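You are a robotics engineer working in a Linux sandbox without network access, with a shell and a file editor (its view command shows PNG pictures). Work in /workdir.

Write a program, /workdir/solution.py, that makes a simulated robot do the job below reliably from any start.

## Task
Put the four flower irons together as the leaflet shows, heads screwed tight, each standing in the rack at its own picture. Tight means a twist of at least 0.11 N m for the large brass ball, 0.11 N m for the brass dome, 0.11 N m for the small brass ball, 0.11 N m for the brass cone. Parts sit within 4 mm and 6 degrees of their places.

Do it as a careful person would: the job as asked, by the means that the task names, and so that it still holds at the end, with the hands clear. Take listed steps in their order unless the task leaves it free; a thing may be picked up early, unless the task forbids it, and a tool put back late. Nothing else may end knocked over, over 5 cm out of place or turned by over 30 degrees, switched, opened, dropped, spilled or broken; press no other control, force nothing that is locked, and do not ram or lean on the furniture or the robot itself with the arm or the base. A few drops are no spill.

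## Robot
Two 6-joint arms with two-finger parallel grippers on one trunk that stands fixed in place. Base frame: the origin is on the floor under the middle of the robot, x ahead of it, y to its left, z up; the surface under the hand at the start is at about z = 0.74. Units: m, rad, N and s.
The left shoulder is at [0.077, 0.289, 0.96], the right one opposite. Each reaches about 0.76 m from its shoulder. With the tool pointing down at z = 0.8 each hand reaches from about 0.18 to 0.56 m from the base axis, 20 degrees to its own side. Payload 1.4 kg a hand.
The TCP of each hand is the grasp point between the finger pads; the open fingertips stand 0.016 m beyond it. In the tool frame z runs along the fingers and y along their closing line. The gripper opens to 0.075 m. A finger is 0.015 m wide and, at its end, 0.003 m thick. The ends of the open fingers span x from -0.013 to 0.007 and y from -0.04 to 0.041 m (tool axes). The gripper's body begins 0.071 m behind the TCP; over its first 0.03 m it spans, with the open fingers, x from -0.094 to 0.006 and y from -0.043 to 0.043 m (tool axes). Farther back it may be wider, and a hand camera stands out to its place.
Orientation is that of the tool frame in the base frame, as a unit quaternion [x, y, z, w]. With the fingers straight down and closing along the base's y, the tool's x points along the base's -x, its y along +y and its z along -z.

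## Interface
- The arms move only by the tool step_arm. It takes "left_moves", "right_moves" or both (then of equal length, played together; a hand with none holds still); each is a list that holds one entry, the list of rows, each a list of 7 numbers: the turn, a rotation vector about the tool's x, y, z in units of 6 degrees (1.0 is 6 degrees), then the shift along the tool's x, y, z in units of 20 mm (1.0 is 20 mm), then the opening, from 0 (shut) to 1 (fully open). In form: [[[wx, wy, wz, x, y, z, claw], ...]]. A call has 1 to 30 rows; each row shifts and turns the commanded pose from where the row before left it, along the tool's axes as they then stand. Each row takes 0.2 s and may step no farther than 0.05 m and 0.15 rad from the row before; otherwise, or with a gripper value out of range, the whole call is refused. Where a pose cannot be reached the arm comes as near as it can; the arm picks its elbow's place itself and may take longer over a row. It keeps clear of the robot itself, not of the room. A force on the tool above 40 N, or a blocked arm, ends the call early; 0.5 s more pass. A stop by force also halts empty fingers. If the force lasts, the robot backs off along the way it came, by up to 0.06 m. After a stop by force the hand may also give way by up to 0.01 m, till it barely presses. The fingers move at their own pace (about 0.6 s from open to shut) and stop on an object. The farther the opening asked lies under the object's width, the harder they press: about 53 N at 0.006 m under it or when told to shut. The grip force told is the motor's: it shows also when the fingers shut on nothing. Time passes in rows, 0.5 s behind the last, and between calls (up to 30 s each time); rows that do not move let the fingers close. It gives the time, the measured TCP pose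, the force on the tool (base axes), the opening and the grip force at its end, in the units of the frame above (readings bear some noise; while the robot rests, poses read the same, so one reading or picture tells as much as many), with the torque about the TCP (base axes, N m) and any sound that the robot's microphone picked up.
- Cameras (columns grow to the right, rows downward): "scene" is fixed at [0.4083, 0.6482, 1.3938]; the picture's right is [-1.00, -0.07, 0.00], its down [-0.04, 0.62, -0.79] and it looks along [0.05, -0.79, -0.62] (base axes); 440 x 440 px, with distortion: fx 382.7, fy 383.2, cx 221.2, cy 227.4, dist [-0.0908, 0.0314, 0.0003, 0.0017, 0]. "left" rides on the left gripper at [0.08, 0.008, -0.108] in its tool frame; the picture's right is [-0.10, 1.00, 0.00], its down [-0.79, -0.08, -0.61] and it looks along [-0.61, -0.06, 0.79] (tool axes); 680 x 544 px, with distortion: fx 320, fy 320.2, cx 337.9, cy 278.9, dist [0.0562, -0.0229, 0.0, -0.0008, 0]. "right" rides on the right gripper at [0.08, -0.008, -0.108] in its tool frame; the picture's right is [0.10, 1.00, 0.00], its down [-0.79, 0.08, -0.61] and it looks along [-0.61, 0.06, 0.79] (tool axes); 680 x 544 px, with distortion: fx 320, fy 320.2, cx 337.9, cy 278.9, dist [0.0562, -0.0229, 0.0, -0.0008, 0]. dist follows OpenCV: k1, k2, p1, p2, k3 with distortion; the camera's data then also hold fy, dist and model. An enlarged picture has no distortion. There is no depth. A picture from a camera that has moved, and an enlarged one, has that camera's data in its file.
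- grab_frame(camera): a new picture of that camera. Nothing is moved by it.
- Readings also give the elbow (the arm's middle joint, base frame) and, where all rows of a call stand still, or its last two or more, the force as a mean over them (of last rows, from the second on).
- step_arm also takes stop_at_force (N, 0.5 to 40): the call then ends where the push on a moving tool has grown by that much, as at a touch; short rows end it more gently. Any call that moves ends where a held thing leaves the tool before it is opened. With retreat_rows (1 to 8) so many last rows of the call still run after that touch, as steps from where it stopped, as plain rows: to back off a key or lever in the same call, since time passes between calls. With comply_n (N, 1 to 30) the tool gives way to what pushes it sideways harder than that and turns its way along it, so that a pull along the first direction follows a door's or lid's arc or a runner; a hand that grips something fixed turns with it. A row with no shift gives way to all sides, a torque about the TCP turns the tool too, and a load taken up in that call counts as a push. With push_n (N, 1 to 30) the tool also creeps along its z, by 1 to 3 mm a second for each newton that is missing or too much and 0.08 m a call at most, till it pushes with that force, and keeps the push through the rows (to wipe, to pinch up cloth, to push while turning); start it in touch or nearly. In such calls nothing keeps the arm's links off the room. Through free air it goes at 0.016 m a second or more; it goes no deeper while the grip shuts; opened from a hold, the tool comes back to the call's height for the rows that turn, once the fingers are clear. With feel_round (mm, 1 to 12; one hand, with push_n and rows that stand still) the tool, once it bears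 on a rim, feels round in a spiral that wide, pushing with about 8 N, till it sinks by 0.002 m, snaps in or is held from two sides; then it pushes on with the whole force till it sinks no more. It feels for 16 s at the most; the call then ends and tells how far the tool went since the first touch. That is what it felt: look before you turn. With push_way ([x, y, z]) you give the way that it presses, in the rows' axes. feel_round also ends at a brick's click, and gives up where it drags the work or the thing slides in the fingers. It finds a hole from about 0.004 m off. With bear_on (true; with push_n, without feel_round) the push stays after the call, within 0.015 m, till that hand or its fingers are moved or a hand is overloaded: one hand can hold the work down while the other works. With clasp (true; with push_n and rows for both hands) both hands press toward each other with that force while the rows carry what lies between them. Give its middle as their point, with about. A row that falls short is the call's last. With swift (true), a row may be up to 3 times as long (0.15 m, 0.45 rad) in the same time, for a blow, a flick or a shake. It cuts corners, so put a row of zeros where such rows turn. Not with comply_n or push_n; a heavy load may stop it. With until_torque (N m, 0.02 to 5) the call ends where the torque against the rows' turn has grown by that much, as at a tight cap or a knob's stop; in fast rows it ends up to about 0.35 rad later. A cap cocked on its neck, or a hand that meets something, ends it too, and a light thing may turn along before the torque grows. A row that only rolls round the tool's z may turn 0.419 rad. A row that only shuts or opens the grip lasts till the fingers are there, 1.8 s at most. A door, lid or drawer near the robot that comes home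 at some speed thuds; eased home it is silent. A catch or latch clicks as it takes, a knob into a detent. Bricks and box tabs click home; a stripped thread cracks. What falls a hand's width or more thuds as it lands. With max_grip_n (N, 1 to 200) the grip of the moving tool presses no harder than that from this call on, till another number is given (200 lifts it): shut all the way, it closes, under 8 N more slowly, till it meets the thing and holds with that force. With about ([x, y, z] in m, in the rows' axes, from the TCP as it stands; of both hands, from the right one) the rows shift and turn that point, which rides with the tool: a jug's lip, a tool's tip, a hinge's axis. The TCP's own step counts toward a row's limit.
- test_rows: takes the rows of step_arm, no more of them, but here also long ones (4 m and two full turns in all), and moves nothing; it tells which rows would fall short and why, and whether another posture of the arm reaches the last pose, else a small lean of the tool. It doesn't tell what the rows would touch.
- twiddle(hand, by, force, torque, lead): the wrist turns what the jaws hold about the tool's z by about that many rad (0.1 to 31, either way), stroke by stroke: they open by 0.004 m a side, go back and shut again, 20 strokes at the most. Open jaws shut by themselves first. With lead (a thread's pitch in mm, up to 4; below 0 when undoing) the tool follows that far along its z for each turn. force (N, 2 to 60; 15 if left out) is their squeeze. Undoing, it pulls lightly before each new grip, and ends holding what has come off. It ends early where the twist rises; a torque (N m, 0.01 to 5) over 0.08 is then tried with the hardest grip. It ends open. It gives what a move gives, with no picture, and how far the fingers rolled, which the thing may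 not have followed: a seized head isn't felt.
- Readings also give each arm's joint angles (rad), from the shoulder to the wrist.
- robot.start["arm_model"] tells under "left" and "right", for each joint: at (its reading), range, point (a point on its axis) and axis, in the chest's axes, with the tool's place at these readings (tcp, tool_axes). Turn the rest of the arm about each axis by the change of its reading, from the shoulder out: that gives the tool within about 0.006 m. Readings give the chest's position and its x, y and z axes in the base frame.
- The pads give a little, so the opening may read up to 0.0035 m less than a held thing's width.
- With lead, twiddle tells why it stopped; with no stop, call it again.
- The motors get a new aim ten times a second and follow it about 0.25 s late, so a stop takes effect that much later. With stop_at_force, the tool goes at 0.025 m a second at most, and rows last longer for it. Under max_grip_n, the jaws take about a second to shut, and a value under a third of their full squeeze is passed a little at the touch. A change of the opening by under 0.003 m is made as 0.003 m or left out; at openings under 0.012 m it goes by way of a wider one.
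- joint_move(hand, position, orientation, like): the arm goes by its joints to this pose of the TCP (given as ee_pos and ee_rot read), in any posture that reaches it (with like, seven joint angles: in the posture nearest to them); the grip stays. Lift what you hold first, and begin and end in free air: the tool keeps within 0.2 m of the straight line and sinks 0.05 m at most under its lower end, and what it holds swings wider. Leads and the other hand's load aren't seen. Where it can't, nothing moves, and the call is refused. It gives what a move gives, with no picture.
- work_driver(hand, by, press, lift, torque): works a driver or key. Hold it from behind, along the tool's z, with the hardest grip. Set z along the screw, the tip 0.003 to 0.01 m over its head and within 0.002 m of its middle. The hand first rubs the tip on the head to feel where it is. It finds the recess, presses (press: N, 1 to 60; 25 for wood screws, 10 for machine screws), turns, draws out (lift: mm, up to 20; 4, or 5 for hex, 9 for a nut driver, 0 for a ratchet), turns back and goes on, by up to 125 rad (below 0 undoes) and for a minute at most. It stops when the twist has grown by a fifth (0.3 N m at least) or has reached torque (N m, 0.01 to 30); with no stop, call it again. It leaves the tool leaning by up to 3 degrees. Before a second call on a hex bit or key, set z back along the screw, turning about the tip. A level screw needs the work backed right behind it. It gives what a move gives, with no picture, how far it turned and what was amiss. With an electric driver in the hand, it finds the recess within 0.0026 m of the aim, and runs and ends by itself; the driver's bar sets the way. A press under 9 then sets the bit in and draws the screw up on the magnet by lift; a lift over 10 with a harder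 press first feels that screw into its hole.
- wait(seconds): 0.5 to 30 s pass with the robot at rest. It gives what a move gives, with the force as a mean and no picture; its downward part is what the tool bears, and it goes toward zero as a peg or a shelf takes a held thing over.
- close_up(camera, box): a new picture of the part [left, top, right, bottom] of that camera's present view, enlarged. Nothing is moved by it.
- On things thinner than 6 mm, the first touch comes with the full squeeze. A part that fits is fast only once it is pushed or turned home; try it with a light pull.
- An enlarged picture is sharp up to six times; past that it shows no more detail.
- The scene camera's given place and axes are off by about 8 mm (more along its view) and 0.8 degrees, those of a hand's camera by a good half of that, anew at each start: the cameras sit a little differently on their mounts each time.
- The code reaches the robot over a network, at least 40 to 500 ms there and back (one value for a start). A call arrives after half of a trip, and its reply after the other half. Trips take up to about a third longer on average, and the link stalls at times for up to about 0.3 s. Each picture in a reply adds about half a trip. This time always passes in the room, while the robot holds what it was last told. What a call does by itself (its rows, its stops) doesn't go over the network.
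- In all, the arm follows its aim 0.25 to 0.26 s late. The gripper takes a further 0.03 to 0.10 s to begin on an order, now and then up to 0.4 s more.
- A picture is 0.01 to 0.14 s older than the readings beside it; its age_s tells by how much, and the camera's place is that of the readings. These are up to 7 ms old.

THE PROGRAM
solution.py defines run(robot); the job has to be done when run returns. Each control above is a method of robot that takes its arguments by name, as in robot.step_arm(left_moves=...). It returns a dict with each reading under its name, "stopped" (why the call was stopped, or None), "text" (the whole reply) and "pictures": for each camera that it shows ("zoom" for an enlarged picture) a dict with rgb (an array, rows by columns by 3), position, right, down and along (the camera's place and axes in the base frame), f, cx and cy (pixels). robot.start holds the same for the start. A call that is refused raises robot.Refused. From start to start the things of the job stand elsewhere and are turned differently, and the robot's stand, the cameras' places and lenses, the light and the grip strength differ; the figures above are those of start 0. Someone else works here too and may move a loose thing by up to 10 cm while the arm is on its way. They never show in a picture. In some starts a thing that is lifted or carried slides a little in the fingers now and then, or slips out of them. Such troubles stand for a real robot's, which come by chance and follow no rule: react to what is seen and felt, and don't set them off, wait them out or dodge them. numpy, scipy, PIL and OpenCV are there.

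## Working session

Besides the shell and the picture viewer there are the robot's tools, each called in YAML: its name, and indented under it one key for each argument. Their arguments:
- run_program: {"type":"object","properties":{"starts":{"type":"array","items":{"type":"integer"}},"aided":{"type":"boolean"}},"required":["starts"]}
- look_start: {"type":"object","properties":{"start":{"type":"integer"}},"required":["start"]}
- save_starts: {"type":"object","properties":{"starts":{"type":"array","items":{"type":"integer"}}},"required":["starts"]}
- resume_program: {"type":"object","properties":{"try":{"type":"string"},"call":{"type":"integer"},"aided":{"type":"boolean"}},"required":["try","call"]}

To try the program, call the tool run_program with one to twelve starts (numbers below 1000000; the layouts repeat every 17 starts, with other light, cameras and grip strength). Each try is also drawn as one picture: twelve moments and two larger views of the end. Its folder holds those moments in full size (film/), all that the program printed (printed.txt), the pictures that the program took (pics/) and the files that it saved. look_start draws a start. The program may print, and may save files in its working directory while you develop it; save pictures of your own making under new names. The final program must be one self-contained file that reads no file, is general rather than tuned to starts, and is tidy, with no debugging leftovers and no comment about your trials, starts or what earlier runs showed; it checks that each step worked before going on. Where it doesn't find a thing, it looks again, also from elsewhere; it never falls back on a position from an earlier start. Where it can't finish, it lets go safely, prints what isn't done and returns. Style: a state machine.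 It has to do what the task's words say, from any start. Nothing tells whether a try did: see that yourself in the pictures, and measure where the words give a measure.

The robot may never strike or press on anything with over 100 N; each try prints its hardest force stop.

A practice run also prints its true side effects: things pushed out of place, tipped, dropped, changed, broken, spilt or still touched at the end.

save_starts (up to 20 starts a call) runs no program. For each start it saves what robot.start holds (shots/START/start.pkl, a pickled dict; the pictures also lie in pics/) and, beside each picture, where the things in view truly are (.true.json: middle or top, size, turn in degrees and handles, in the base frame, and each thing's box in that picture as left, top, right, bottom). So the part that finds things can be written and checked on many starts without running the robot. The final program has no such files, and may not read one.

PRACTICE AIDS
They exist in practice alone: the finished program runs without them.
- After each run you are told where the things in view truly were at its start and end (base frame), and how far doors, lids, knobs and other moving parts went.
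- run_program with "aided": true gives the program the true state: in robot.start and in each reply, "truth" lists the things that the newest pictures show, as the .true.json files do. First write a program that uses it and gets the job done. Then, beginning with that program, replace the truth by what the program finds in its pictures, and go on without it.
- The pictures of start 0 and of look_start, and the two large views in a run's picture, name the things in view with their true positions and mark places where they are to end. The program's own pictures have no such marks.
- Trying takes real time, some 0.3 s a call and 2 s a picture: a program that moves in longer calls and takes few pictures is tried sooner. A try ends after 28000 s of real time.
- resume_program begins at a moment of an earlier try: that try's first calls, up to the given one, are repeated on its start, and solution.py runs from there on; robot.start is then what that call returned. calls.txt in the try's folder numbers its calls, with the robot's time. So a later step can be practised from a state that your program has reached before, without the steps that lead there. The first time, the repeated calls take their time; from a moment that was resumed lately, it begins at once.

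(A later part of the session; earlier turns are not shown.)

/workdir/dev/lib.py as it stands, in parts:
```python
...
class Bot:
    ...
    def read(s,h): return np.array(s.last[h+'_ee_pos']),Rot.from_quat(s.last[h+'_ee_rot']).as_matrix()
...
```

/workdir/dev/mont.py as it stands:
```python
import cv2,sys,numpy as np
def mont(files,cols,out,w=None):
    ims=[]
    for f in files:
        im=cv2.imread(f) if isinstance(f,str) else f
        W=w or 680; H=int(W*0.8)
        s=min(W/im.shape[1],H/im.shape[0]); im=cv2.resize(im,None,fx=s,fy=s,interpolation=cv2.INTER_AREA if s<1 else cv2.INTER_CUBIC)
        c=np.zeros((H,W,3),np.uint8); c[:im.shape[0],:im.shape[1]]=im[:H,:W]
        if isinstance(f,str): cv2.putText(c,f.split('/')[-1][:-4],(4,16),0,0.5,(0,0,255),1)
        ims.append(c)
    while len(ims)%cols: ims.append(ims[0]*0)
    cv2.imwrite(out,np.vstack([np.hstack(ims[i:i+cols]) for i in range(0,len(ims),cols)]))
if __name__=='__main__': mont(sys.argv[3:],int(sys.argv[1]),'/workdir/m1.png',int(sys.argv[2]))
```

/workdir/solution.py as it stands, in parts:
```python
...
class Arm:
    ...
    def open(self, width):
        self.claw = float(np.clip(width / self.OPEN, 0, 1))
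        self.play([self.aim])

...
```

run_program:
  starts: [73,74,75,76,77,78,79,80,81,82,83,84]

```text
start 73: the program ran to its end; ended at 1990 s after 1168 calls; force stops 0; side effects: none; picture: runs/045_start73/film.png
truly, at the start (base frame, m): iron rack middle [0.546, 0.019, 0.764], turned -96.0 degrees; iron handle middle [0.379, 0.261, 0.757], turned -90.0 degrees; heat guard middle [0.322, -0.009, 0.757], turned -101.0 degrees; iron handle middle [0.379, 0.206, 0.757], turned -90.0 degrees; heat guard middle [0.306, -0.152, 0.757], turned -71.0 degrees; iron handle middle [0.379, 0.154, 0.757], turned -90.0 degrees; heat guard middle [0.328, -0.265, 0.757], turned 95.0 degrees; iron handle middle [0.379, 0.099, 0.757], turned -90.0 degrees; heat guard middle [0.264, -0.038, 0.757], turned 162.0 degrees; large brass ball middle [0.393, 0.008, 0.754], turned -175.0 degrees; brass dome middle [0.299, -0.096, 0.755], turned 32.0 degrees; small brass ball middle [0.41, -0.18, 0.757], turned -146.0 degrees; brass cone middle [0.586, -0.216, 0.749], turned 179.0 degrees; peg board middle [0.409, -0.163, 0.748], turned -94.0 degrees; handle rest middle [0.358, 0.18, 0.745], turned -90.0 degrees; stem sleeve middle [0.314, 0.4, 0.759], turned -90.0 degrees
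truly, at the end (base frame, m): iron rack middle [0.546, 0.019, 0.764], turned -96.0 degrees; iron handle middle [0.534, -0.086, 0.822], turned -131.0 degrees; heat guard middle [0.55, 0.055, 0.869], turned -74.0 degrees; iron handle middle [0.541, -0.016, 0.822], turned -92.0 degrees; heat guard middle [0.542, -0.016, 0.869], turned -2.0 degrees; iron handle middle [0.549, 0.054, 0.822], turned -111.0 degrees; heat guard middle [0.557, 0.123, 0.869], turned 139.0 degrees; iron handle middle [0.557, 0.123, 0.822], turned -136.0 degrees; heat guard middle [0.534, -0.086, 0.869], turned 105.0 degrees; large brass ball middle [0.557, 0.123, 0.907], turned 161.0 degrees; brass dome middle [0.549, 0.054, 0.901], turned 44.0 degrees; small brass ball middle [0.541, -0.016, 0.901], turned -157.0 degrees; brass cone middle [0.534, -0.085, 0.907], turned -94.0 degrees; stem sleeve middle [0.314, 0.4, 0.759], turned -90.0 degrees; leaf sprig middle [0.393, 0.455, 0.746], turned -90.0 degrees; small parts board middle [0.314, 0.525, 0.747], turned -90.0 degrees
setting the brass cone on: the left camera finds no view
All four irons stand in the rack.

start 74: the program ran to its end; ended at 2143 s after 1215 calls; force stops 0; side effects: none; picture: runs/045_start74/film.png
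truly, at the start (base frame, m): iron rack middle [0.502, 0.065, 0.764], turned 91.0 degrees; iron handle middle [0.293, 0.278, 0.757], turned -78.0 degrees; heat guard middle [0.4, -0.016, 0.757], turned -3.0 degrees; iron handle middle [0.305, 0.224, 0.757], turned -78.0 degrees; heat guard middle [0.287, -0.274, 0.757], turned 84.0 degrees; iron handle middle [0.316, 0.173, 0.757], turned -78.0 degrees; heat guard middle [0.257, -0.153, 0.757], turned 107.0 degrees; iron handle middle [0.328, 0.119, 0.757], turned -78.0 degrees; heat guard middle [0.279, -0.076, 0.757], turned -115.0 degrees; large brass ball middle [0.487, -0.13, 0.754], turned -23.0 degrees; brass dome middle [0.288, -0.372, 0.755], turned 67.0 degrees; small brass ball middle [0.229, -0.087, 0.749], turned -160.0 degrees; brass cone middle [0.307, -0.074, 0.749], turned 140.0 degrees; handle rest middle [0.29, 0.194, 0.745], turned -78.0 degrees; peg board middle [0.374, -0.21, 0.748], turned -83.0 degrees; leaf sprig middle [0.343, 0.455, 0.746], turned -90.0 degrees
truly, at the end (base frame, m): iron rack middle [0.502, 0.065, 0.764], turned 91.0 degrees; iron handle middle [0.504, -0.039, 0.822], turned -124.0 degrees; heat guard middle [0.503, 0.101, 0.869], turned -8.0 degrees; iron handle middle [0.504, 0.03, 0.822], turned -117.0 degrees; heat guard middle [0.504, 0.031, 0.869], turned 95.0 degrees; iron handle middle [0.502, 0.1, 0.822], turned -158.0 degrees; heat guard middle [0.5, 0.17, 0.869], turned 167.0 degrees; iron handle middle [0.5, 0.17, 0.822], turned -129.0 degrees; heat guard middle [0.505, -0.04, 0.869], turned -23.0 degrees; large brass ball middle [0.504, -0.039, 0.907], turned 145.0 degrees; brass dome middle [0.504, 0.03, 0.901], turned 142.0 degrees; small brass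 ball middle [0.502, 0.1, 0.901], turned 154.0 degrees; brass cone middle [0.5, 0.17, 0.907], turned -118.0 degrees; stem sleeve middle [0.264, 0.4, 0.759], turned -90.0 degrees; flower heart middle [0.264, 0.45, 0.756], turned -90.0 degrees; leaf sprig middle [0.343, 0.455, 0.746], turned -90.0 degrees
setting the brass cone on: the brass cone is no longer where it lay
All four irons stand in the rack.

start 75: the program ran to its end; ended at 2157 s after 1226 calls; force stops 0; side effects: none; picture: runs/045_start75/film.png
truly, at the start (base frame, m): iron rack middle [0.496, 0.168, 0.764], turned 75.0 degrees; iron handle middle [0.317, 0.32, 0.757], turned -86.0 degrees; heat guard middle [0.55, -0.313, 0.757], turned -10.0 degrees; iron handle middle [0.321, 0.265, 0.757], turned -86.0 degrees; heat guard middle [0.25, -0.168, 0.757], turned 40.0 degrees; iron handle middle [0.324, 0.213, 0.757], turned -86.0 degrees; heat guard middle [0.48, -0.037, 0.757], turned -17.0 degrees; iron handle middle [0.328, 0.158, 0.757], turned -86.0 degrees; heat guard middle [0.442, -0.182, 0.757], turned 84.0 degrees; large brass ball middle [0.557, -0.063, 0.754], turned -173.0 degrees; brass dome middle [0.393, -0.346, 0.755], turned 83.0 degrees; small brass ball middle [0.286, -0.091, 0.749], turned 97.0 degrees; brass cone middle [0.49, -0.121, 0.749], turned -106.0 degrees; handle rest middle [0.301, 0.238, 0.745], turned -86.0 degrees; stem sleeve middle [0.264, 0.4, 0.759], turned -90.0 degrees; flower heart middle [0.264, 0.45, 0.756], turned -90.0 degrees
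truly, at the end (base frame, m): iron rack middle [0.496, 0.168, 0.764], turned 75.0 degrees; iron handle middle [0.47, 0.067, 0.822], turned -94.0 degrees; heat guard middle [0.471, 0.067, 0.869], turned 56.0 degrees; iron handle middle [0.523, 0.27, 0.822], turned -92.0 degrees; heat guard middle [0.506, 0.201, 0.869], turned 101.0 degrees; iron handle middle [0.506, 0.202, 0.822], turned -130.0 degrees; heat guard middle [0.523, 0.27, 0.869], turned 32.0 degrees; iron handle middle [0.487, 0.135, 0.822], turned -126.0 degrees; heat guard middle [0.488, 0.135, 0.869], turned 94.0 degrees; large brass ball middle [0.47, 0.067, 0.907], turned -157.0 degrees; brass dome middle [0.487, 0.135, 0.901], turned 118.0 degrees; small brass ball middle [0.506, 0.202, 0.901], turned 156.0 degrees; brass cone middle [0.523, 0.27, 0.907], turned -137.0 degrees; stem sleeve middle [0.264, 0.4, 0.759], turned -90.0 degrees; leaf sprig middle [0.343, 0.455, 0.746], turned -90.0 degrees; handle rest middle [0.301, 0.238, 0.745], turned -86.0 degrees
All four irons stand in the rack.

start 76: the program ran to its end; ended at 2242 s after 1249 calls; force stops 0; side effects: none; picture: runs/045_start76/film.png
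truly, at the start (base frame, m): iron rack middle [0.611, -0.019, 0.764], turned -87.0 degrees; iron handle middle [0.461, 0.261, 0.757], turned -95.0 degrees; heat guard middle [0.459, -0.007, 0.757], turned 133.0 degrees; iron handle middle [0.456, 0.206, 0.757], turned -95.0 degrees; heat guard middle [0.515, -0.039, 0.757], turned 21.0 degrees; iron handle middle [0.451, 0.154, 0.757], turned -95.0 degrees; heat guard middle [0.41, -0.387, 0.757], turned -4.0 degrees; iron handle middle [0.446, 0.099, 0.757], turned -95.0 degrees; heat guard middle [0.382, 0.036, 0.757], turned -134.0 degrees; large brass ball middle [0.559, -0.234, 0.754], turned 66.0 degrees; brass dome middle [0.362, -0.155, 0.755], turned -145.0 degrees; small brass ball middle [0.312, -0.09, 0.749], turned -129.0 degrees; brass cone middle [0.377, -0.265, 0.749], turned 121.0 degrees; flower heart middle [0.364, 0.4, 0.756], turned -90.0 degrees; calyx middle [0.364, 0.45, 0.754], turned -90.0 degrees; stem sleeve middle [0.364, 0.35, 0.759], turned -90.0 degrees
truly, at the end (base frame, m): iron rack middle [0.611, -0.019, 0.764], turned -87.0 degrees; iron handle middle [0.617, -0.124, 0.822], turned -137.0 degrees; heat guard middle [0.605, 0.087, 0.869], turned 137.0 degrees; iron handle middle [0.612, -0.053, 0.822], turned -133.0 degrees; heat guard middle [0.609, 0.017, 0.869], turned 32.0 degrees; iron handle middle [0.609, 0.016, 0.822], turned -105.0 degrees; heat guard middle [0.618, -0.124, 0.869], turned 30.0 degrees; iron handle middle [0.605, 0.086, 0.822], turned -170.0 degrees; heat guard middle [0.613, -0.054, 0.869], turned 168.0 degrees; large brass ball middle [0.605, 0.086, 0.907], turned -165.0 degrees; brass dome middle [0.609, 0.016, 0.901], turned 1.0 degrees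; small brass ball middle [0.612, -0.053, 0.901], turned -146.0 degrees; brass cone middle [0.617, -0.124, 0.907], turned -167.0 degrees; stem sleeve middle [0.364, 0.35, 0.759], turned -90.0 degrees; small parts board middle [0.364, 0.475, 0.747], turned -90.0 degrees; leaf sprig middle [0.443, 0.405, 0.746], turned -90.0 degrees
setting the brass dome on: the brass dome is no longer where it lay
All four irons stand in the rack.

start 77: the program ran to its end; ended at 2362 s after 1203 calls; force stops 0; side effects: none; picture: runs/045_start77/film.png
truly, at the start (base frame, m): iron rack middle [0.54, -0.058, 0.764], turned -83.0 degrees; iron handle middle [0.424, 0.179, 0.757], turned -121.0 degrees; heat guard middle [0.341, -0.343, 0.757], turned -139.0 degrees; iron handle middle [0.395, 0.132, 0.757], turned -121.0 degrees; heat guard middle [0.421, -0.063, 0.757], turned 87.0 degrees; iron handle middle [0.369, 0.087, 0.757], turned -121.0 degrees; heat guard middle [0.355, -0.044, 0.757], turned -84.0 degrees; iron handle middle [0.34, 0.04, 0.757], turned -121.0 degrees; heat guard middle [0.476, -0.434, 0.757], turned 118.0 degrees; large brass ball middle [0.346, -0.102, 0.754], turned 156.0 degrees; brass dome middle [0.484, -0.353, 0.755], turned -16.0 degrees; small brass ball middle [0.252, -0.21, 0.748], turned 93.0 degrees; brass cone middle [0.339, -0.178, 0.749], turned -85.0 degrees; handle rest middle [0.364, 0.12, 0.745], turned -121.0 degrees; peg board middle [0.418, -0.26, 0.748], turned -90.0 degrees; stem sleeve middle [0.314, 0.3, 0.759], turned -90.0 degrees
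truly, at the end (base frame, m): iron rack middle [0.54, -0.058, 0.764], turned -83.0 degrees; iron handle middle [0.527, 0.046, 0.822], turned -163.0 degrees; heat guard middle [0.553, -0.163, 0.869], turned -62.0 degrees; iron handle middle [0.545, -0.093, 0.822], turned -134.0 degrees; iron handle middle [0.536, -0.023, 0.822], turned -118.0 degrees; heat guard middle [0.545, -0.094, 0.869], turned -101.0 degrees; iron handle middle [0.553, -0.162, 0.822], turned -73.0 degrees; heat guard middle [0.537, -0.023, 0.869], turned 141.0 degrees; brass dome middle [0.536, -0.023, 0.901], turned 14.0 degrees; small brass ball middle [0.545, -0.093, 0.901], turned 179.0 degrees; brass cone middle [0.552, -0.162, 0.907], turned 177.0 degrees; flower heart middle [0.314, 0.35, 0.756], turned -90.0 degrees; calyx middle [0.314, 0.4, 0.754], turned -90.0 degrees; stem sleeve middle [0.314, 0.3, 0.759], turned -90.0 degrees; stem sleeve middle [0.314, 0.45, 0.759], turned -90.0 degrees; small parts board middle [0.314, 0.425, 0.747], turned -90.0 degrees
guard for the brass dome: the guard is no longer where it lay
All four irons stand in the rack.

start 78: the program ran to its end; ended at 1980 s after 1209 calls; force stops 0; side effects: none; picture: runs/045_start78/film.png
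truly, at the start (base frame, m): iron rack middle [0.55, -0.058, 0.764], turned -96.0 degrees; iron handle middle [0.376, 0.209, 0.757], turned -97.0 degrees; heat guard middle [0.418, -0.433, 0.757], turned -117.0 degrees; iron handle middle [0.369, 0.154, 0.757], turned -97.0 degrees; heat guard middle [0.411, -0.096, 0.757], turned 143.0 degrees; iron handle middle [0.362, 0.102, 0.757], turned -97.0 degrees; heat guard middle [0.284, -0.105, 0.757], turned -171.0 degrees; iron handle middle [0.355, 0.048, 0.757], turned -97.0 degrees; heat guard middle [0.314, -0.41, 0.757], turned 114.0 degrees; large brass ball middle [0.591, -0.327, 0.754], turned 5.0 degrees; brass dome middle [0.544, -0.431, 0.755], turned -133.0 degrees; small brass ball middle [0.329, -0.358, 0.749], turned -111.0 degrees; brass cone middle [0.339, -0.113, 0.749], turned 112.0 degrees; handle rest middle [0.345, 0.131, 0.745], turned -97.0 degrees; peg board middle [0.418, -0.26, 0.748], turned -90.0 degrees; stem sleeve middle [0.314, 0.3, 0.759], turned -90.0 degrees
truly, at the end (base frame, m): iron rack middle [0.55, -0.058, 0.764], turned -96.0 degrees; iron handle middle [0.547, -0.093, 0.822], turned -120.0 degrees; heat guard middle [0.554, -0.023, 0.869], turned -74.0 degrees; iron handle middle [0.539, -0.163, 0.822], turned -129.0 degrees; heat guard middle [0.563, 0.047, 0.869], turned 136.0 degrees; iron handle middle [0.554, -0.024, 0.822], turned -134.0 degrees; heat guard middle [0.547, -0.093, 0.869], turned 161.0 degrees; iron handle middle [0.562, 0.046, 0.822], turned -60.0 degrees; heat guard middle [0.54, -0.163, 0.869], turned -163.0 degrees; large brass ball middle [0.562, 0.046, 0.907], turned -168.0 degrees; brass dome middle [0.554, -0.024, 0.901], turned -113.0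 degrees; small brass ball middle [0.547, -0.093, 0.901], turned -128.0 degrees; brass cone middle [0.539, -0.163, 0.907], turned -171.0 degrees; flower heart middle [0.314, 0.35, 0.756], turned -90.0 degrees; calyx middle [0.314, 0.4, 0.754], turned -90.0 degrees; stem sleeve middle [0.314, 0.3, 0.759], turned -90.0 degrees
All four irons stand in the rack.

start 79: the program ran to its end; ended at 1963 s after 1175 calls; force stops 0; side effects: none; picture: runs/045_start79/film.png
truly, at the start (base frame, m): iron rack middle [0.564, 0.031, 0.764], turned -88.0 degrees; iron handle middle [0.374, 0.336, 0.757], turned -90.0 degrees; heat guard middle [0.462, 0.071, 0.757], turned -179.0 degrees; iron handle middle [0.374, 0.281, 0.757], turned -90.0 degrees; heat guard middle [0.488, -0.162, 0.757], turned -28.0 degrees; iron handle middle [0.373, 0.229, 0.757], turned -90.0 degrees; heat guard middle [0.251, -0.013, 0.757], turned -73.0 degrees; iron handle middle [0.373, 0.174, 0.757], turned -90.0 degrees; heat guard middle [0.298, 0.091, 0.757], turned 116.0 degrees; large brass ball middle [0.516, -0.352, 0.754], turned -4.0 degrees; brass dome middle [0.588, -0.299, 0.755], turned 108.0 degrees; small brass ball middle [0.453, 0.119, 0.749], turned -99.0 degrees; brass cone middle [0.508, -0.234, 0.749], turned -147.0 degrees; stem sleeve middle [0.314, 0.45, 0.759], turned -90.0 degrees; flower heart middle [0.314, 0.5, 0.756], turned -90.0 degrees; calyx middle [0.314, 0.55, 0.754], turned -90.0 degrees
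truly, at the end (base frame, m): iron rack middle [0.564, 0.031, 0.764], turned -88.0 degrees; iron handle middle [0.56, 0.136, 0.822], turned -80.0 degrees; heat guard middle [0.561, 0.136, 0.869], turned 175.0 degrees; iron handle middle [0.568, -0.074, 0.822], turned -138.0 degrees; heat guard middle [0.564, 0.066, 0.869], turned 0.0 degrees; iron handle middle [0.565, -0.004, 0.822], turned -121.0 degrees; heat guard middle [0.565, -0.004, 0.869], turned -43.0 degrees; iron handle middle [0.563, 0.066, 0.822], turned -104.0 degrees; heat guard middle [0.568, -0.074, 0.869], turned 53.0 degrees; large brass ball middle [0.56, 0.136, 0.907], turned 177.0 degrees; brass dome middle [0.563, 0.066, 0.901], turned 146.0 degrees; small brass ball middle [0.565, -0.004, 0.901], turned -163.0 degrees; brass cone middle [0.568, -0.074, 0.907], turned -119.0 degrees; handle rest middle [0.352, 0.255, 0.745], turned -90.0 degrees; leaf sprig middle [0.393, 0.505, 0.746], turned -90.0 degrees; small parts board middle [0.314, 0.575, 0.747], turned -90.0 degrees
All four irons stand in the rack.

start 80: the program ran to its end; ended at 2054 s after 1183 calls; force stops 0; side effects: none; picture: runs/045_start80/film.png
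truly, at the start (base frame, m): iron rack middle [0.58, -0.155, 0.764], turned -90.0 degrees; iron handle middle [0.403, 0.227, 0.757], turned -93.0 degrees; heat guard middle [0.402, -0.241, 0.757], turned 133.0 degrees; iron handle middle [0.4, 0.172, 0.757], turned -93.0 degrees; heat guard middle [0.388, -0.446, 0.757], turned 40.0 degrees; iron handle middle [0.397, 0.12, 0.757], turned -93.0 degrees; heat guard middle [0.48, -0.081, 0.757], turned -106.0 degrees; iron handle middle [0.394, 0.065, 0.757], turned -93.0 degrees; heat guard middle [0.382, -0.17, 0.757], turned 0.0 degrees; large brass ball middle [0.374, -0.016, 0.754], turned -136.0 degrees; brass dome middle [0.319, -0.018, 0.755], turned 73.0 degrees; small brass ball middle [0.522, 0.071, 0.749], turned -159.0 degrees; brass cone middle [0.483, -0.214, 0.758], turned -104.0 degrees; peg board middle [0.467, -0.236, 0.748], turned -89.0 degrees; handle rest middle [0.378, 0.148, 0.745], turned -93.0 degrees; stem sleeve middle [0.364, 0.35, 0.759], turned -90.0 degrees
truly, at the end (base frame, m): iron rack middle [0.58, -0.155, 0.764], turned -90.0 degrees; iron handle middle [0.58, -0.191, 0.822], turned -109.0 degrees; heat guard middle [0.58, -0.26, 0.869], turned 85.0 degrees; iron handle middle [0.581, -0.121, 0.822], turned -120.0 degrees; heat guard middle [0.581, -0.121, 0.869], turned 72.0 degrees; iron handle middle [0.581, -0.05, 0.822], turned -132.0 degrees; heat guard middle [0.582, -0.051, 0.869], turned -109.0 degrees; iron handle middle [0.579, -0.26, 0.822], turned -98.0 degrees; heat guard middle [0.58, -0.191, 0.869], turned -8.0 degrees; large brass ball middle [0.581, -0.05, 0.907], turned -180.0 degrees; brass dome middle [0.581, -0.121, 0.901], turned 37.0 degrees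; small brass ball middle [0.58, -0.191, 0.901], turned 169.0 degrees; brass cone middle [0.579, -0.26, 0.907], turned -174.0 degrees; stem sleeve middle [0.364, 0.35, 0.759], turned -90.0 degrees; flower heart middle [0.364, 0.4, 0.756], turned -90.0 degrees; calyx middle [0.364, 0.45, 0.754], turned -90.0 degrees
All four irons stand in the rack.

start 81: the program ran to its end; ended at 2038 s after 1190 calls; force stops 0; side effects: none; picture: runs/045_start81/film.png
truly, at the start (base frame, m): iron rack middle [0.6, -0.061, 0.764], turned -87.0 degrees; iron handle middle [0.452, 0.255, 0.757], turned -91.0 degrees; heat guard middle [0.409, -0.235, 0.757], turned 93.0 degrees; iron handle middle [0.451, 0.2, 0.757], turned -91.0 degrees; heat guard middle [0.424, -0.001, 0.757], turned 164.0 degrees; iron handle middle [0.45, 0.148, 0.757], turned -91.0 degrees; heat guard middle [0.399, -0.361, 0.757], turned 144.0 degrees; iron handle middle [0.448, 0.093, 0.757], turned -91.0 degrees; heat guard middle [0.379, -0.288, 0.757], turned 7.0 degrees; large brass ball middle [0.494, -0.03, 0.754], turned -165.0 degrees; brass dome middle [0.636, -0.303, 0.755], turned -110.0 degrees; small brass ball middle [0.321, 0.014, 0.749], turned 173.0 degrees; brass cone middle [0.39, -0.168, 0.749], turned 147.0 degrees; peg board middle [0.468, -0.21, 0.748], turned -90.0 degrees; handle rest middle [0.429, 0.175, 0.745], turned -91.0 degrees; stem sleeve middle [0.364, 0.35, 0.759], turned -90.0 degrees
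truly, at the end (base frame, m): iron rack middle [0.6, -0.061, 0.764], turned -87.0 degrees; iron handle middle [0.605, -0.165, 0.822], turned -131.0 degrees; heat guard middle [0.599, -0.025, 0.869], turned 156.0 degrees; iron handle middle [0.602, -0.095, 0.822], turned -134.0 degrees; heat guard middle [0.596, 0.045, 0.869], turned 114.0 degrees; iron handle middle [0.599, -0.025, 0.822], turned -105.0 degrees; heat guard middle [0.602, -0.096, 0.869], turned -171.0 degrees; iron handle middle [0.596, 0.044, 0.822], turned -101.0 degrees; heat guard middle [0.605, -0.165, 0.869], turned 16.0 degrees; large brass ball middle [0.596, 0.044, 0.907], turned 169.0 degrees; brass dome middle [0.599, -0.025, 0.901], turned -100.0 degrees; small brass ball middle [0.602, -0.095, 0.901], turned 161.0 degrees; brass cone middle [0.605, -0.165, 0.907], turned 175.0 degrees; stem sleeve middle [0.364, 0.35, 0.759], turned -90.0 degrees; flower heart middle [0.364, 0.4, 0.756], turned -90.0 degrees; calyx middle [0.364, 0.45, 0.754], turned -90.0 degrees
guard for the large brass ball: the guard is no longer where it lay
All four irons stand in the rack.

start 82: the program ran to its end; ended at 2260 s after 1214 calls; force stops 0; side effects: none; picture: runs/045_start82/film.png
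truly, at the start (base frame, m): iron rack middle [0.552, -0.066, 0.764], turned 92.0 degrees; iron handle middle [0.389, 0.225, 0.757], turned -94.0 degrees; heat guard middle [0.44, -0.076, 0.757], turned -144.0 degrees; iron handle middle [0.385, 0.171, 0.757], turned -94.0 degrees; heat guard middle [0.365, -0.439, 0.757], turned -91.0 degrees; iron handle middle [0.381, 0.119, 0.757], turned -94.0 degrees; heat guard middle [0.317, -0.173, 0.757], turned 113.0 degrees; iron handle middle [0.377, 0.064, 0.757], turned -94.0 degrees; heat guard middle [0.599, -0.362, 0.757], turned -71.0 degrees; large brass ball middle [0.473, -0.422, 0.754], turned 90.0 degrees; brass dome middle [0.278, -0.266, 0.755], turned 69.0 degrees; small brass ball middle [0.283, -0.034, 0.749], turned -57.0 degrees; brass cone middle [0.611, -0.303, 0.749], turned -75.0 degrees; handle rest middle [0.362, 0.146, 0.745], turned -94.0 degrees; peg board middle [0.418, -0.26, 0.748], turned -90.0 degrees; stem sleeve middle [0.314, 0.3, 0.759], turned -90.0 degrees
truly, at the end (base frame, m): iron rack middle [0.552, -0.066, 0.764], turned 92.0 degrees; iron handle middle [0.556, -0.17, 0.822], turned -147.0 degrees; heat guard middle [0.548, 0.039, 0.869], turned -152.0 degrees; iron handle middle [0.553, -0.1, 0.822], turned -125.0 degrees; heat guard middle [0.554, -0.101, 0.869], turned -40.0 degrees; iron handle middle [0.551, -0.03, 0.822], turned -142.0 degrees; heat guard middle [0.556, -0.171, 0.869], turned 68.0 degrees; iron handle middle [0.547, 0.039, 0.822], turned -176.0 degrees; heat guard middle [0.552, -0.03, 0.869], turned -63.0 degrees; large brass ball middle [0.556, -0.17, 0.907], turned -172.0 degrees; brass dome middle [0.553, -0.1, 0.901], turned 147.0 degrees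; small brass ball middle [0.551, -0.03, 0.901], turned 177.0 degrees; brass cone middle [0.547, 0.039, 0.907], turned 158.0 degrees; flower heart middle [0.314, 0.35, 0.756], turned -90.0 degrees; calyx middle [0.314, 0.4, 0.754], turned -90.0 degrees; stem sleeve middle [0.314, 0.3, 0.759], turned -90.0 degrees
All four irons stand in the rack.

start 83: the program ran to its end; ended at 2394 s after 1245 calls; force stops 0; side effects: none; picture: runs/045_start83/film.png
truly, at the start (base frame, m): iron rack middle [0.599, -0.108, 0.764], turned 92.0 degrees; iron handle middle [0.446, 0.15, 0.757], turned -87.0 degrees; heat guard middle [0.39, -0.299, 0.757], turned -68.0 degrees; iron handle middle [0.449, 0.096, 0.757], turned -87.0 degrees; heat guard middle [0.626, -0.377, 0.757], turned 5.0 degrees; iron handle middle [0.452, 0.044, 0.757], turned -87.0 degrees; heat guard middle [0.389, -0.362, 0.757], turned -4.0 degrees; iron handle middle [0.454, -0.011, 0.757], turned -87.0 degrees; heat guard middle [0.341, -0.172, 0.757], turned 82.0 degrees; large brass ball middle [0.396, -0.13, 0.754], turned -109.0 degrees; brass dome middle [0.451, -0.278, 0.763], turned 160.0 degrees; small brass ball middle [0.454, -0.087, 0.749], turned 116.0 degrees; brass cone middle [0.373, -0.235, 0.749], turned -98.0 degrees; calyx middle [0.364, 0.4, 0.754], turned -90.0 degrees; flower heart middle [0.364, 0.35, 0.756], turned -90.0 degrees; stem sleeve middle [0.364, 0.45, 0.759], turned -90.0 degrees
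truly, at the end (base frame, m): iron rack middle [0.599, -0.108, 0.764], turned 92.0 degrees; iron handle middle [0.603, -0.213, 0.822], turned 173.0 degrees; heat guard middle [0.603, -0.212, 0.869], turned -100.0 degrees; iron handle middle [0.601, -0.143, 0.822], turned -112.0 degrees; heat guard middle [0.599, -0.072, 0.869], turned 21.0 degrees; iron handle middle [0.598, -0.072, 0.822], turned -102.0 degrees; heat guard middle [0.602, -0.144, 0.869], turned 34.0 degrees; iron handle middle [0.595, -0.003, 0.822], turned -142.0 degrees; heat guard middle [0.596, -0.003, 0.869], turned 133.0 degrees; large brass ball middle [0.603, -0.213, 0.907], turned 130.0 degrees; brass dome middle [0.601, -0.143, 0.901], turned 144.0 degrees; small brass ball middle [0.598, -0.072, 0.901], turned 165.0 degrees; brass cone middle [0.595, -0.003, 0.907], turned -161.0 degrees; calyx middle [0.364, 0.4, 0.754], turned -90.0 degrees; stem sleeve middle [0.364, 0.45, 0.759], turned -90.0 degrees; small parts board middle [0.364, 0.425, 0.747], turned -90.0 degrees
All four irons stand in the rack.

start 84: the program ran to its end; ended at 2087 s after 1169 calls; force stops 0; side effects: none; picture: runs/045_start84/film.png
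truly, at the start (base frame, m): iron rack middle [0.561, 0.003, 0.764], turned -93.0 degrees; iron handle middle [0.357, 0.301, 0.757], turned -85.0 degrees; heat guard middle [0.377, -0.334, 0.757], turned -176.0 degrees; iron handle middle [0.362, 0.246, 0.757], turned -85.0 degrees; heat guard middle [0.302, -0.263, 0.757], turned -39.0 degrees; iron handle middle [0.367, 0.194, 0.757], turned -85.0 degrees; heat guard middle [0.341, 0.028, 0.757], turned -122.0 degrees; iron handle middle [0.372, 0.14, 0.757], turned -85.0 degrees; heat guard middle [0.362, -0.048, 0.757], turned -89.0 degrees; large brass ball middle [0.531, -0.312, 0.754], turned 3.0 degrees; brass dome middle [0.527, -0.191, 0.755], turned 36.0 degrees; small brass ball middle [0.4, 0.021, 0.749], turned -73.0 degrees; brass cone middle [0.338, -0.159, 0.749], turned -178.0 degrees; handle rest middle [0.343, 0.218, 0.745], turned -85.0 degrees; peg board middle [0.418, -0.16, 0.748], turned -90.0 degrees; stem sleeve middle [0.314, 0.4, 0.759], turned -90.0 degrees
truly, at the end (base frame, m): iron rack middle [0.561, 0.003, 0.764], turned -93.0 degrees; iron handle middle [0.562, 0.037, 0.822], turned -108.0 degrees; heat guard middle [0.556, -0.103, 0.869], turned -110.0 degrees; iron handle middle [0.555, -0.102, 0.822], turned -121.0 degrees; heat guard middle [0.559, -0.032, 0.869], turned 43.0 degrees; iron handle middle [0.558, -0.032, 0.822], turned -116.0 degrees; heat guard middle [0.563, 0.038, 0.869], turned -96.0 degrees; iron handle middle [0.567, 0.108, 0.822], turned -147.0 degrees; heat guard middle [0.567, 0.109, 0.869], turned -67.0 degrees; large brass ball middle [0.567, 0.108, 0.907], turned -166.0 degrees; brass dome middle [0.562, 0.037, 0.901], turned 50.0 degrees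; small brass ball middle [0.558, -0.031, 0.901], turned 140.0 degrees; brass cone middle [0.555, -0.102, 0.907], turned 137.0 degrees; stem sleeve middle [0.314, 0.4, 0.759], turned -90.0 degrees; flower heart middle [0.314, 0.45, 0.756], turned -90.0 degrees; calyx middle [0.314, 0.5, 0.754], turned -90.0 degrees
All four irons stand in the rack.
```

```bash
cd /workdir && cmp solution.py dev/solution_045.py && echo same; ls runs/045_start77 runs/045_start77/film; cat runs/045_start77/printed.txt
```

```text
same
runs/045_start77:
calls.txt
film
film.png
pics
printed.txt
solution.py

runs/045_start77/film:
00_0s.png
01_54s.png
02_108s.png
03_222s.png
04_349s.png
05_545s.png
06_750s.png
07_931s.png
08_1149s.png
09_1571s.png
10_1935s.png
11_2362s.png
guard for the brass dome: the guard is no longer where it lay
All four irons stand in the rack.
```

View /workdir/runs/045_start77/film.png

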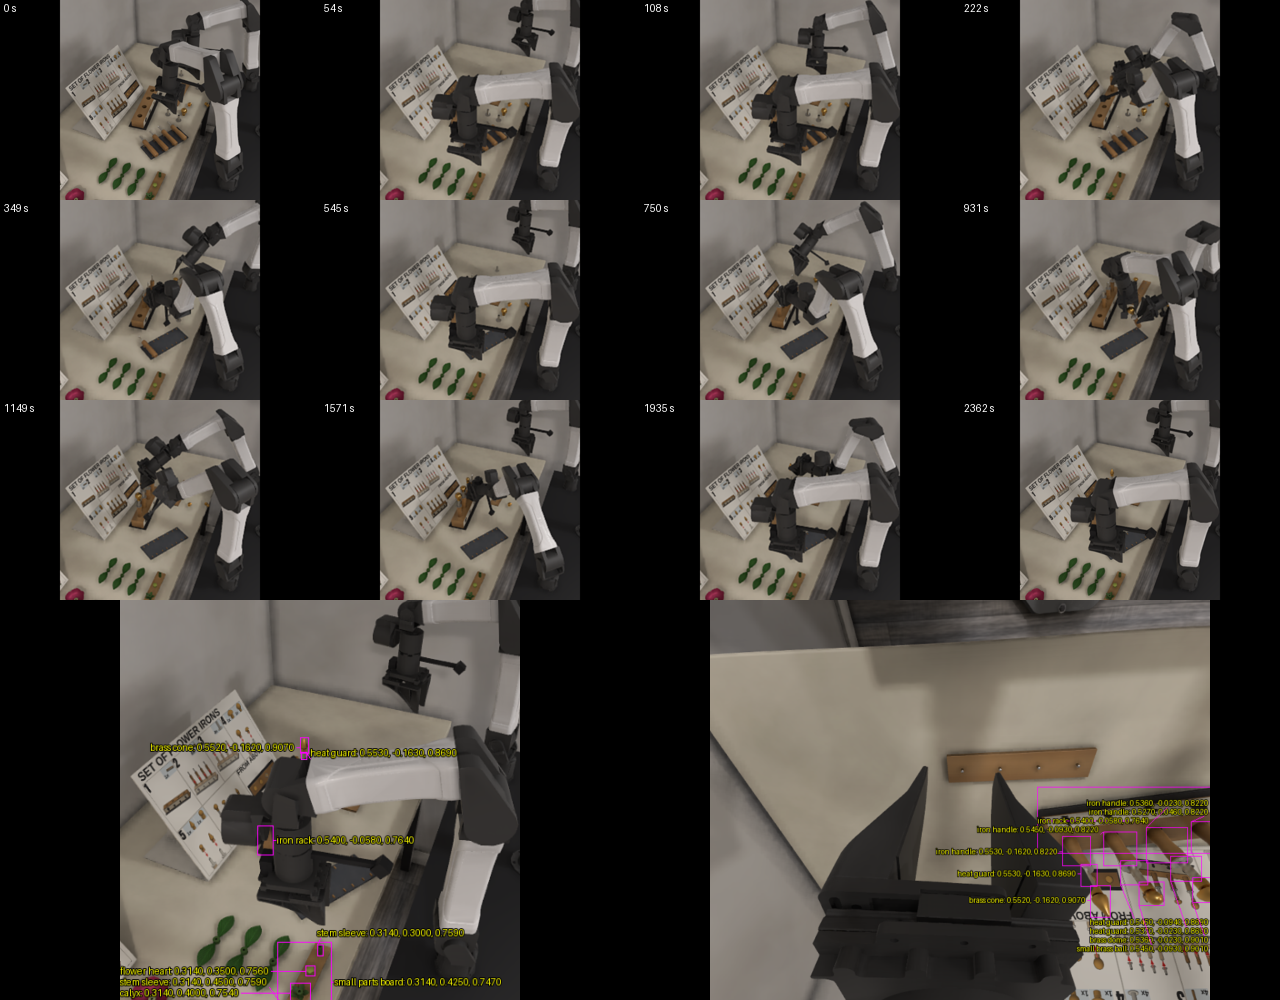

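```bash
cd /workdir && python3 - <<'E'
import glob,re,sys
sys.path.insert(0,'dev')
from mont import mont
num=lambda f:int(re.findall(r'pics/(\d+)_',f)[0])
fs=sorted(glob.glob('runs/045_start77/pics/*.png'),key=num)
last=max(i for i,f in enumerate(fs) if 'zoom' not in f)
print(len(fs),[f.split('/')[-1] for f in fs[last:]])
mont(fs[last:last+12],4,'/workdir/m1.png',400)
full=[]
import cv2
for s in range(73,85):
    fs=sorted(glob.glob('runs/045_start%d/pics/*.png'%s),key=num)
    f=[f for f in fs if 'zoom' not in f][-1]; im=cv2.imread(f)[::-1,::-1].copy(); cv2.putText(im,'start %d'%s,(10,40),0,1.3,(0,0,255),3); full.append(im)
mont(full,3,'/workdir/m2.png',600)
E
```

```text
408 ['1249_right.png', '1251_zoom.png', '1252_zoom.png', '1253_zoom.png', '1254_zoom.png', '1255_zoom.png', '1257_zoom.png', '1258_zoom.png', '1259_zoom.png', '1260_zoom.png', '1261_zoom.png', '1262_zoom.png', '1263_zoom.png', '1264_zoom.png', '1265_zoom.png', '1266_zoom.png', '1268_zoom.png', '1269_zoom.png', '1271_zoom.png', '1272_zoom.png', '1273_zoom.png']
```

View /workdir/m1.png

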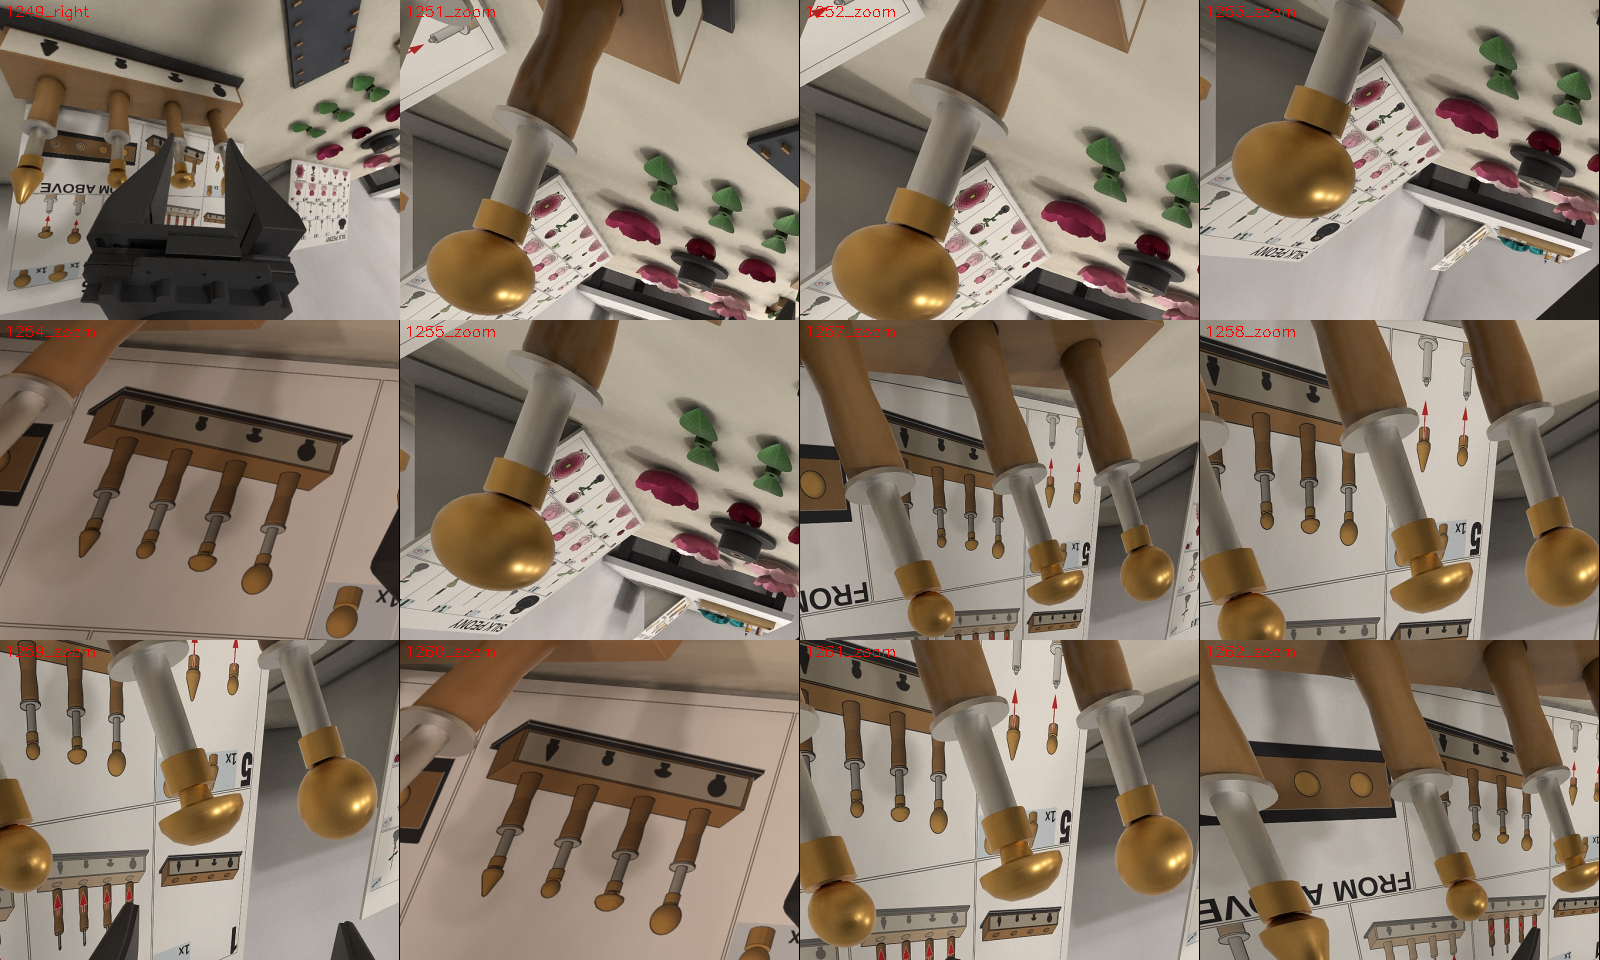

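View /workdir/m2.png

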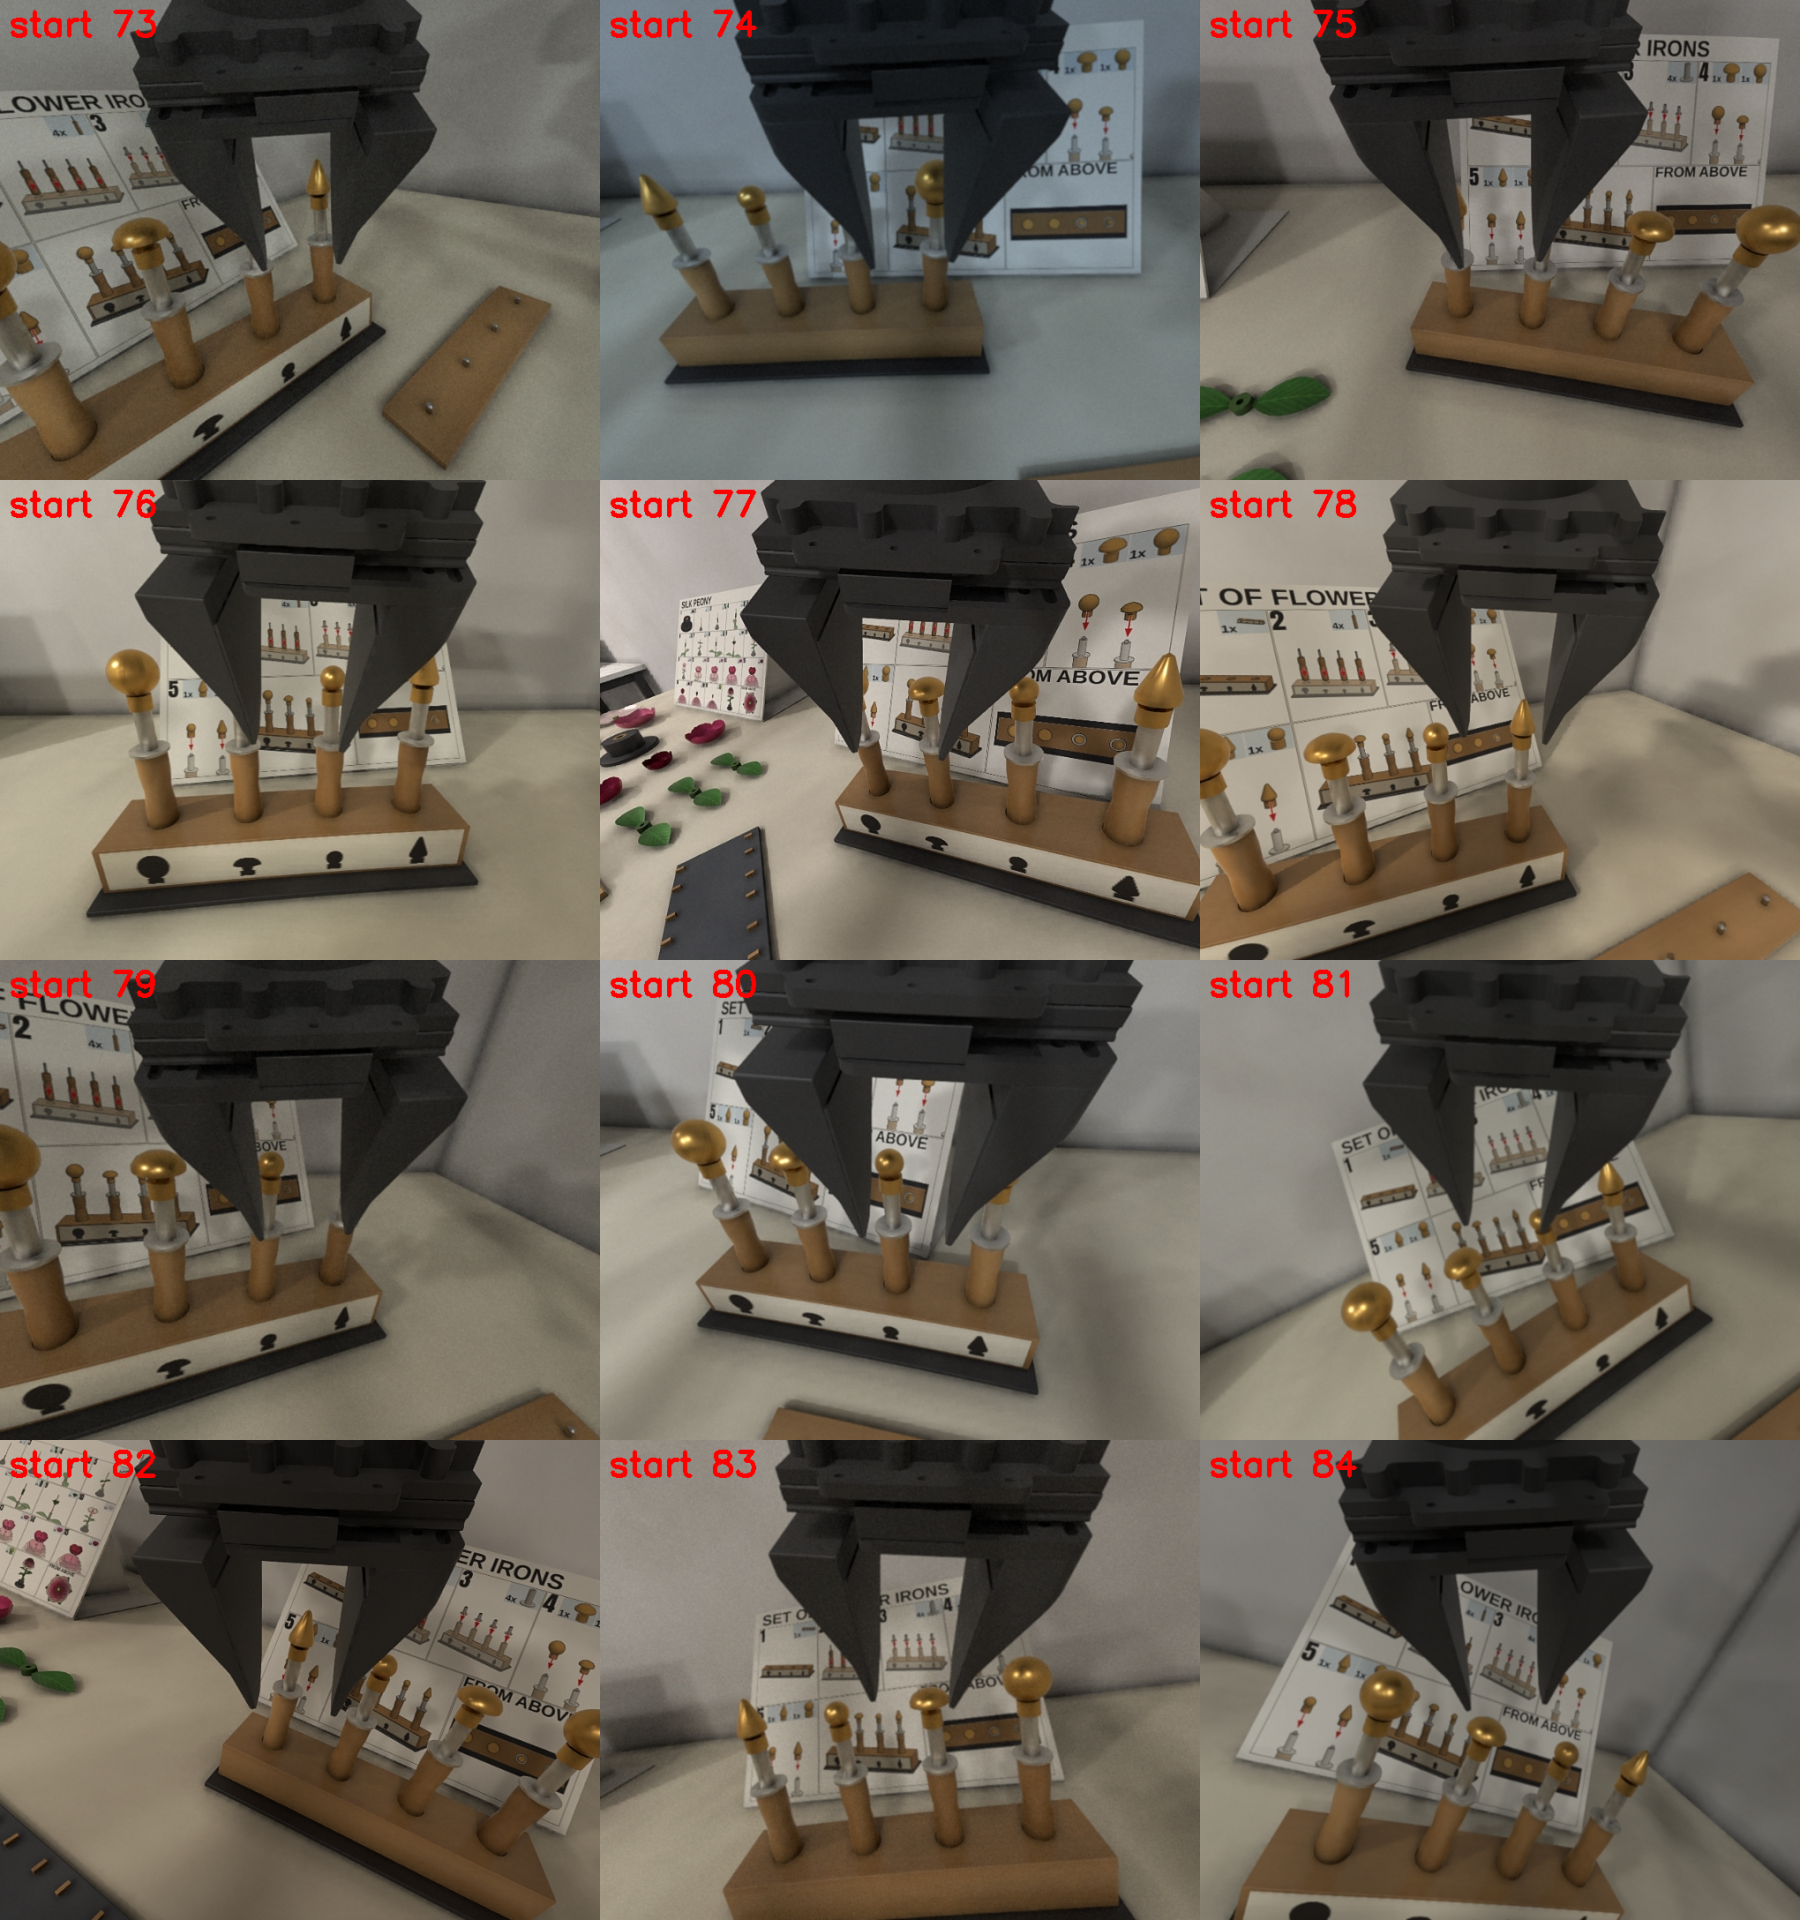

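```bash
cd /workdir && python3 - <<'E'
import ast,re,collections
s=open('solution.py').read(); t=ast.parse(s)
words=collections.Counter(re.findall(r'[A-Za-z_]\w*',s))
defs=[n.name for n in ast.walk(t) if isinstance(n,(ast.FunctionDef,ast.ClassDef))]
defs+=[x.id for n in ast.walk(t) if isinstance(n,ast.Assign) for tg in n.targets for x in ast.walk(tg) if isinstance(x,ast.Name)]
defs+=[x.attr for n in ast.walk(t) if isinstance(n,ast.Assign) for tg in n.targets for x in ast.walk(tg) if isinstance(x,ast.Attribute)]
defs+=[a.asname or a.name for n in ast.walk(t) if isinstance(n,(ast.Import,ast.ImportFrom)) for a in n.names]
print('used once:',sorted({d for d in defs if words[d]<2}))
E
echo ---; grep -nE "print\(|[^._a-z]open\(|pickle|json|truth|imwrite|sleep|debug|TODO|trial|/workdir" solution.py; echo ---; grep -n "#" solution.py | cut -c1-140
```

```text
used once: ['__add__', '__len__', '__matmul__', 'choose', 'inspect', 'ix_', 'let_go', 'screw']
---
1153:    def open(self, width):
2426:                print(f"{self.step}: {trouble}")
2434:        print("Not done: " + "; ".join(self.undone()) if self.undone() else "All four irons stand in the rack.")
---
30:# ---------------------------------------------------------------- geometry
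163:# ---------------------------------------------------------------- kinematics
239:# ---------------------------------------------------------------- pictures
385:# ---------------------------------------------------------------- shapes
600:# ---------------------------------------------------------------- fitting shapes to pictures
788:# ---------------------------------------------------------------- the parts
855:# ---------------------------------------------------------------- calibration
976:# ---------------------------------------------------------------- the arms
1204:# ---------------------------------------------------------------- the room that the arms have
1495:# ---------------------------------------------------------------- finding things
1929:# ---------------------------------------------------------------- planning grips
2084:# ---------------------------------------------------------------- handling parts
2393:# ---------------------------------------------------------------- the job
```

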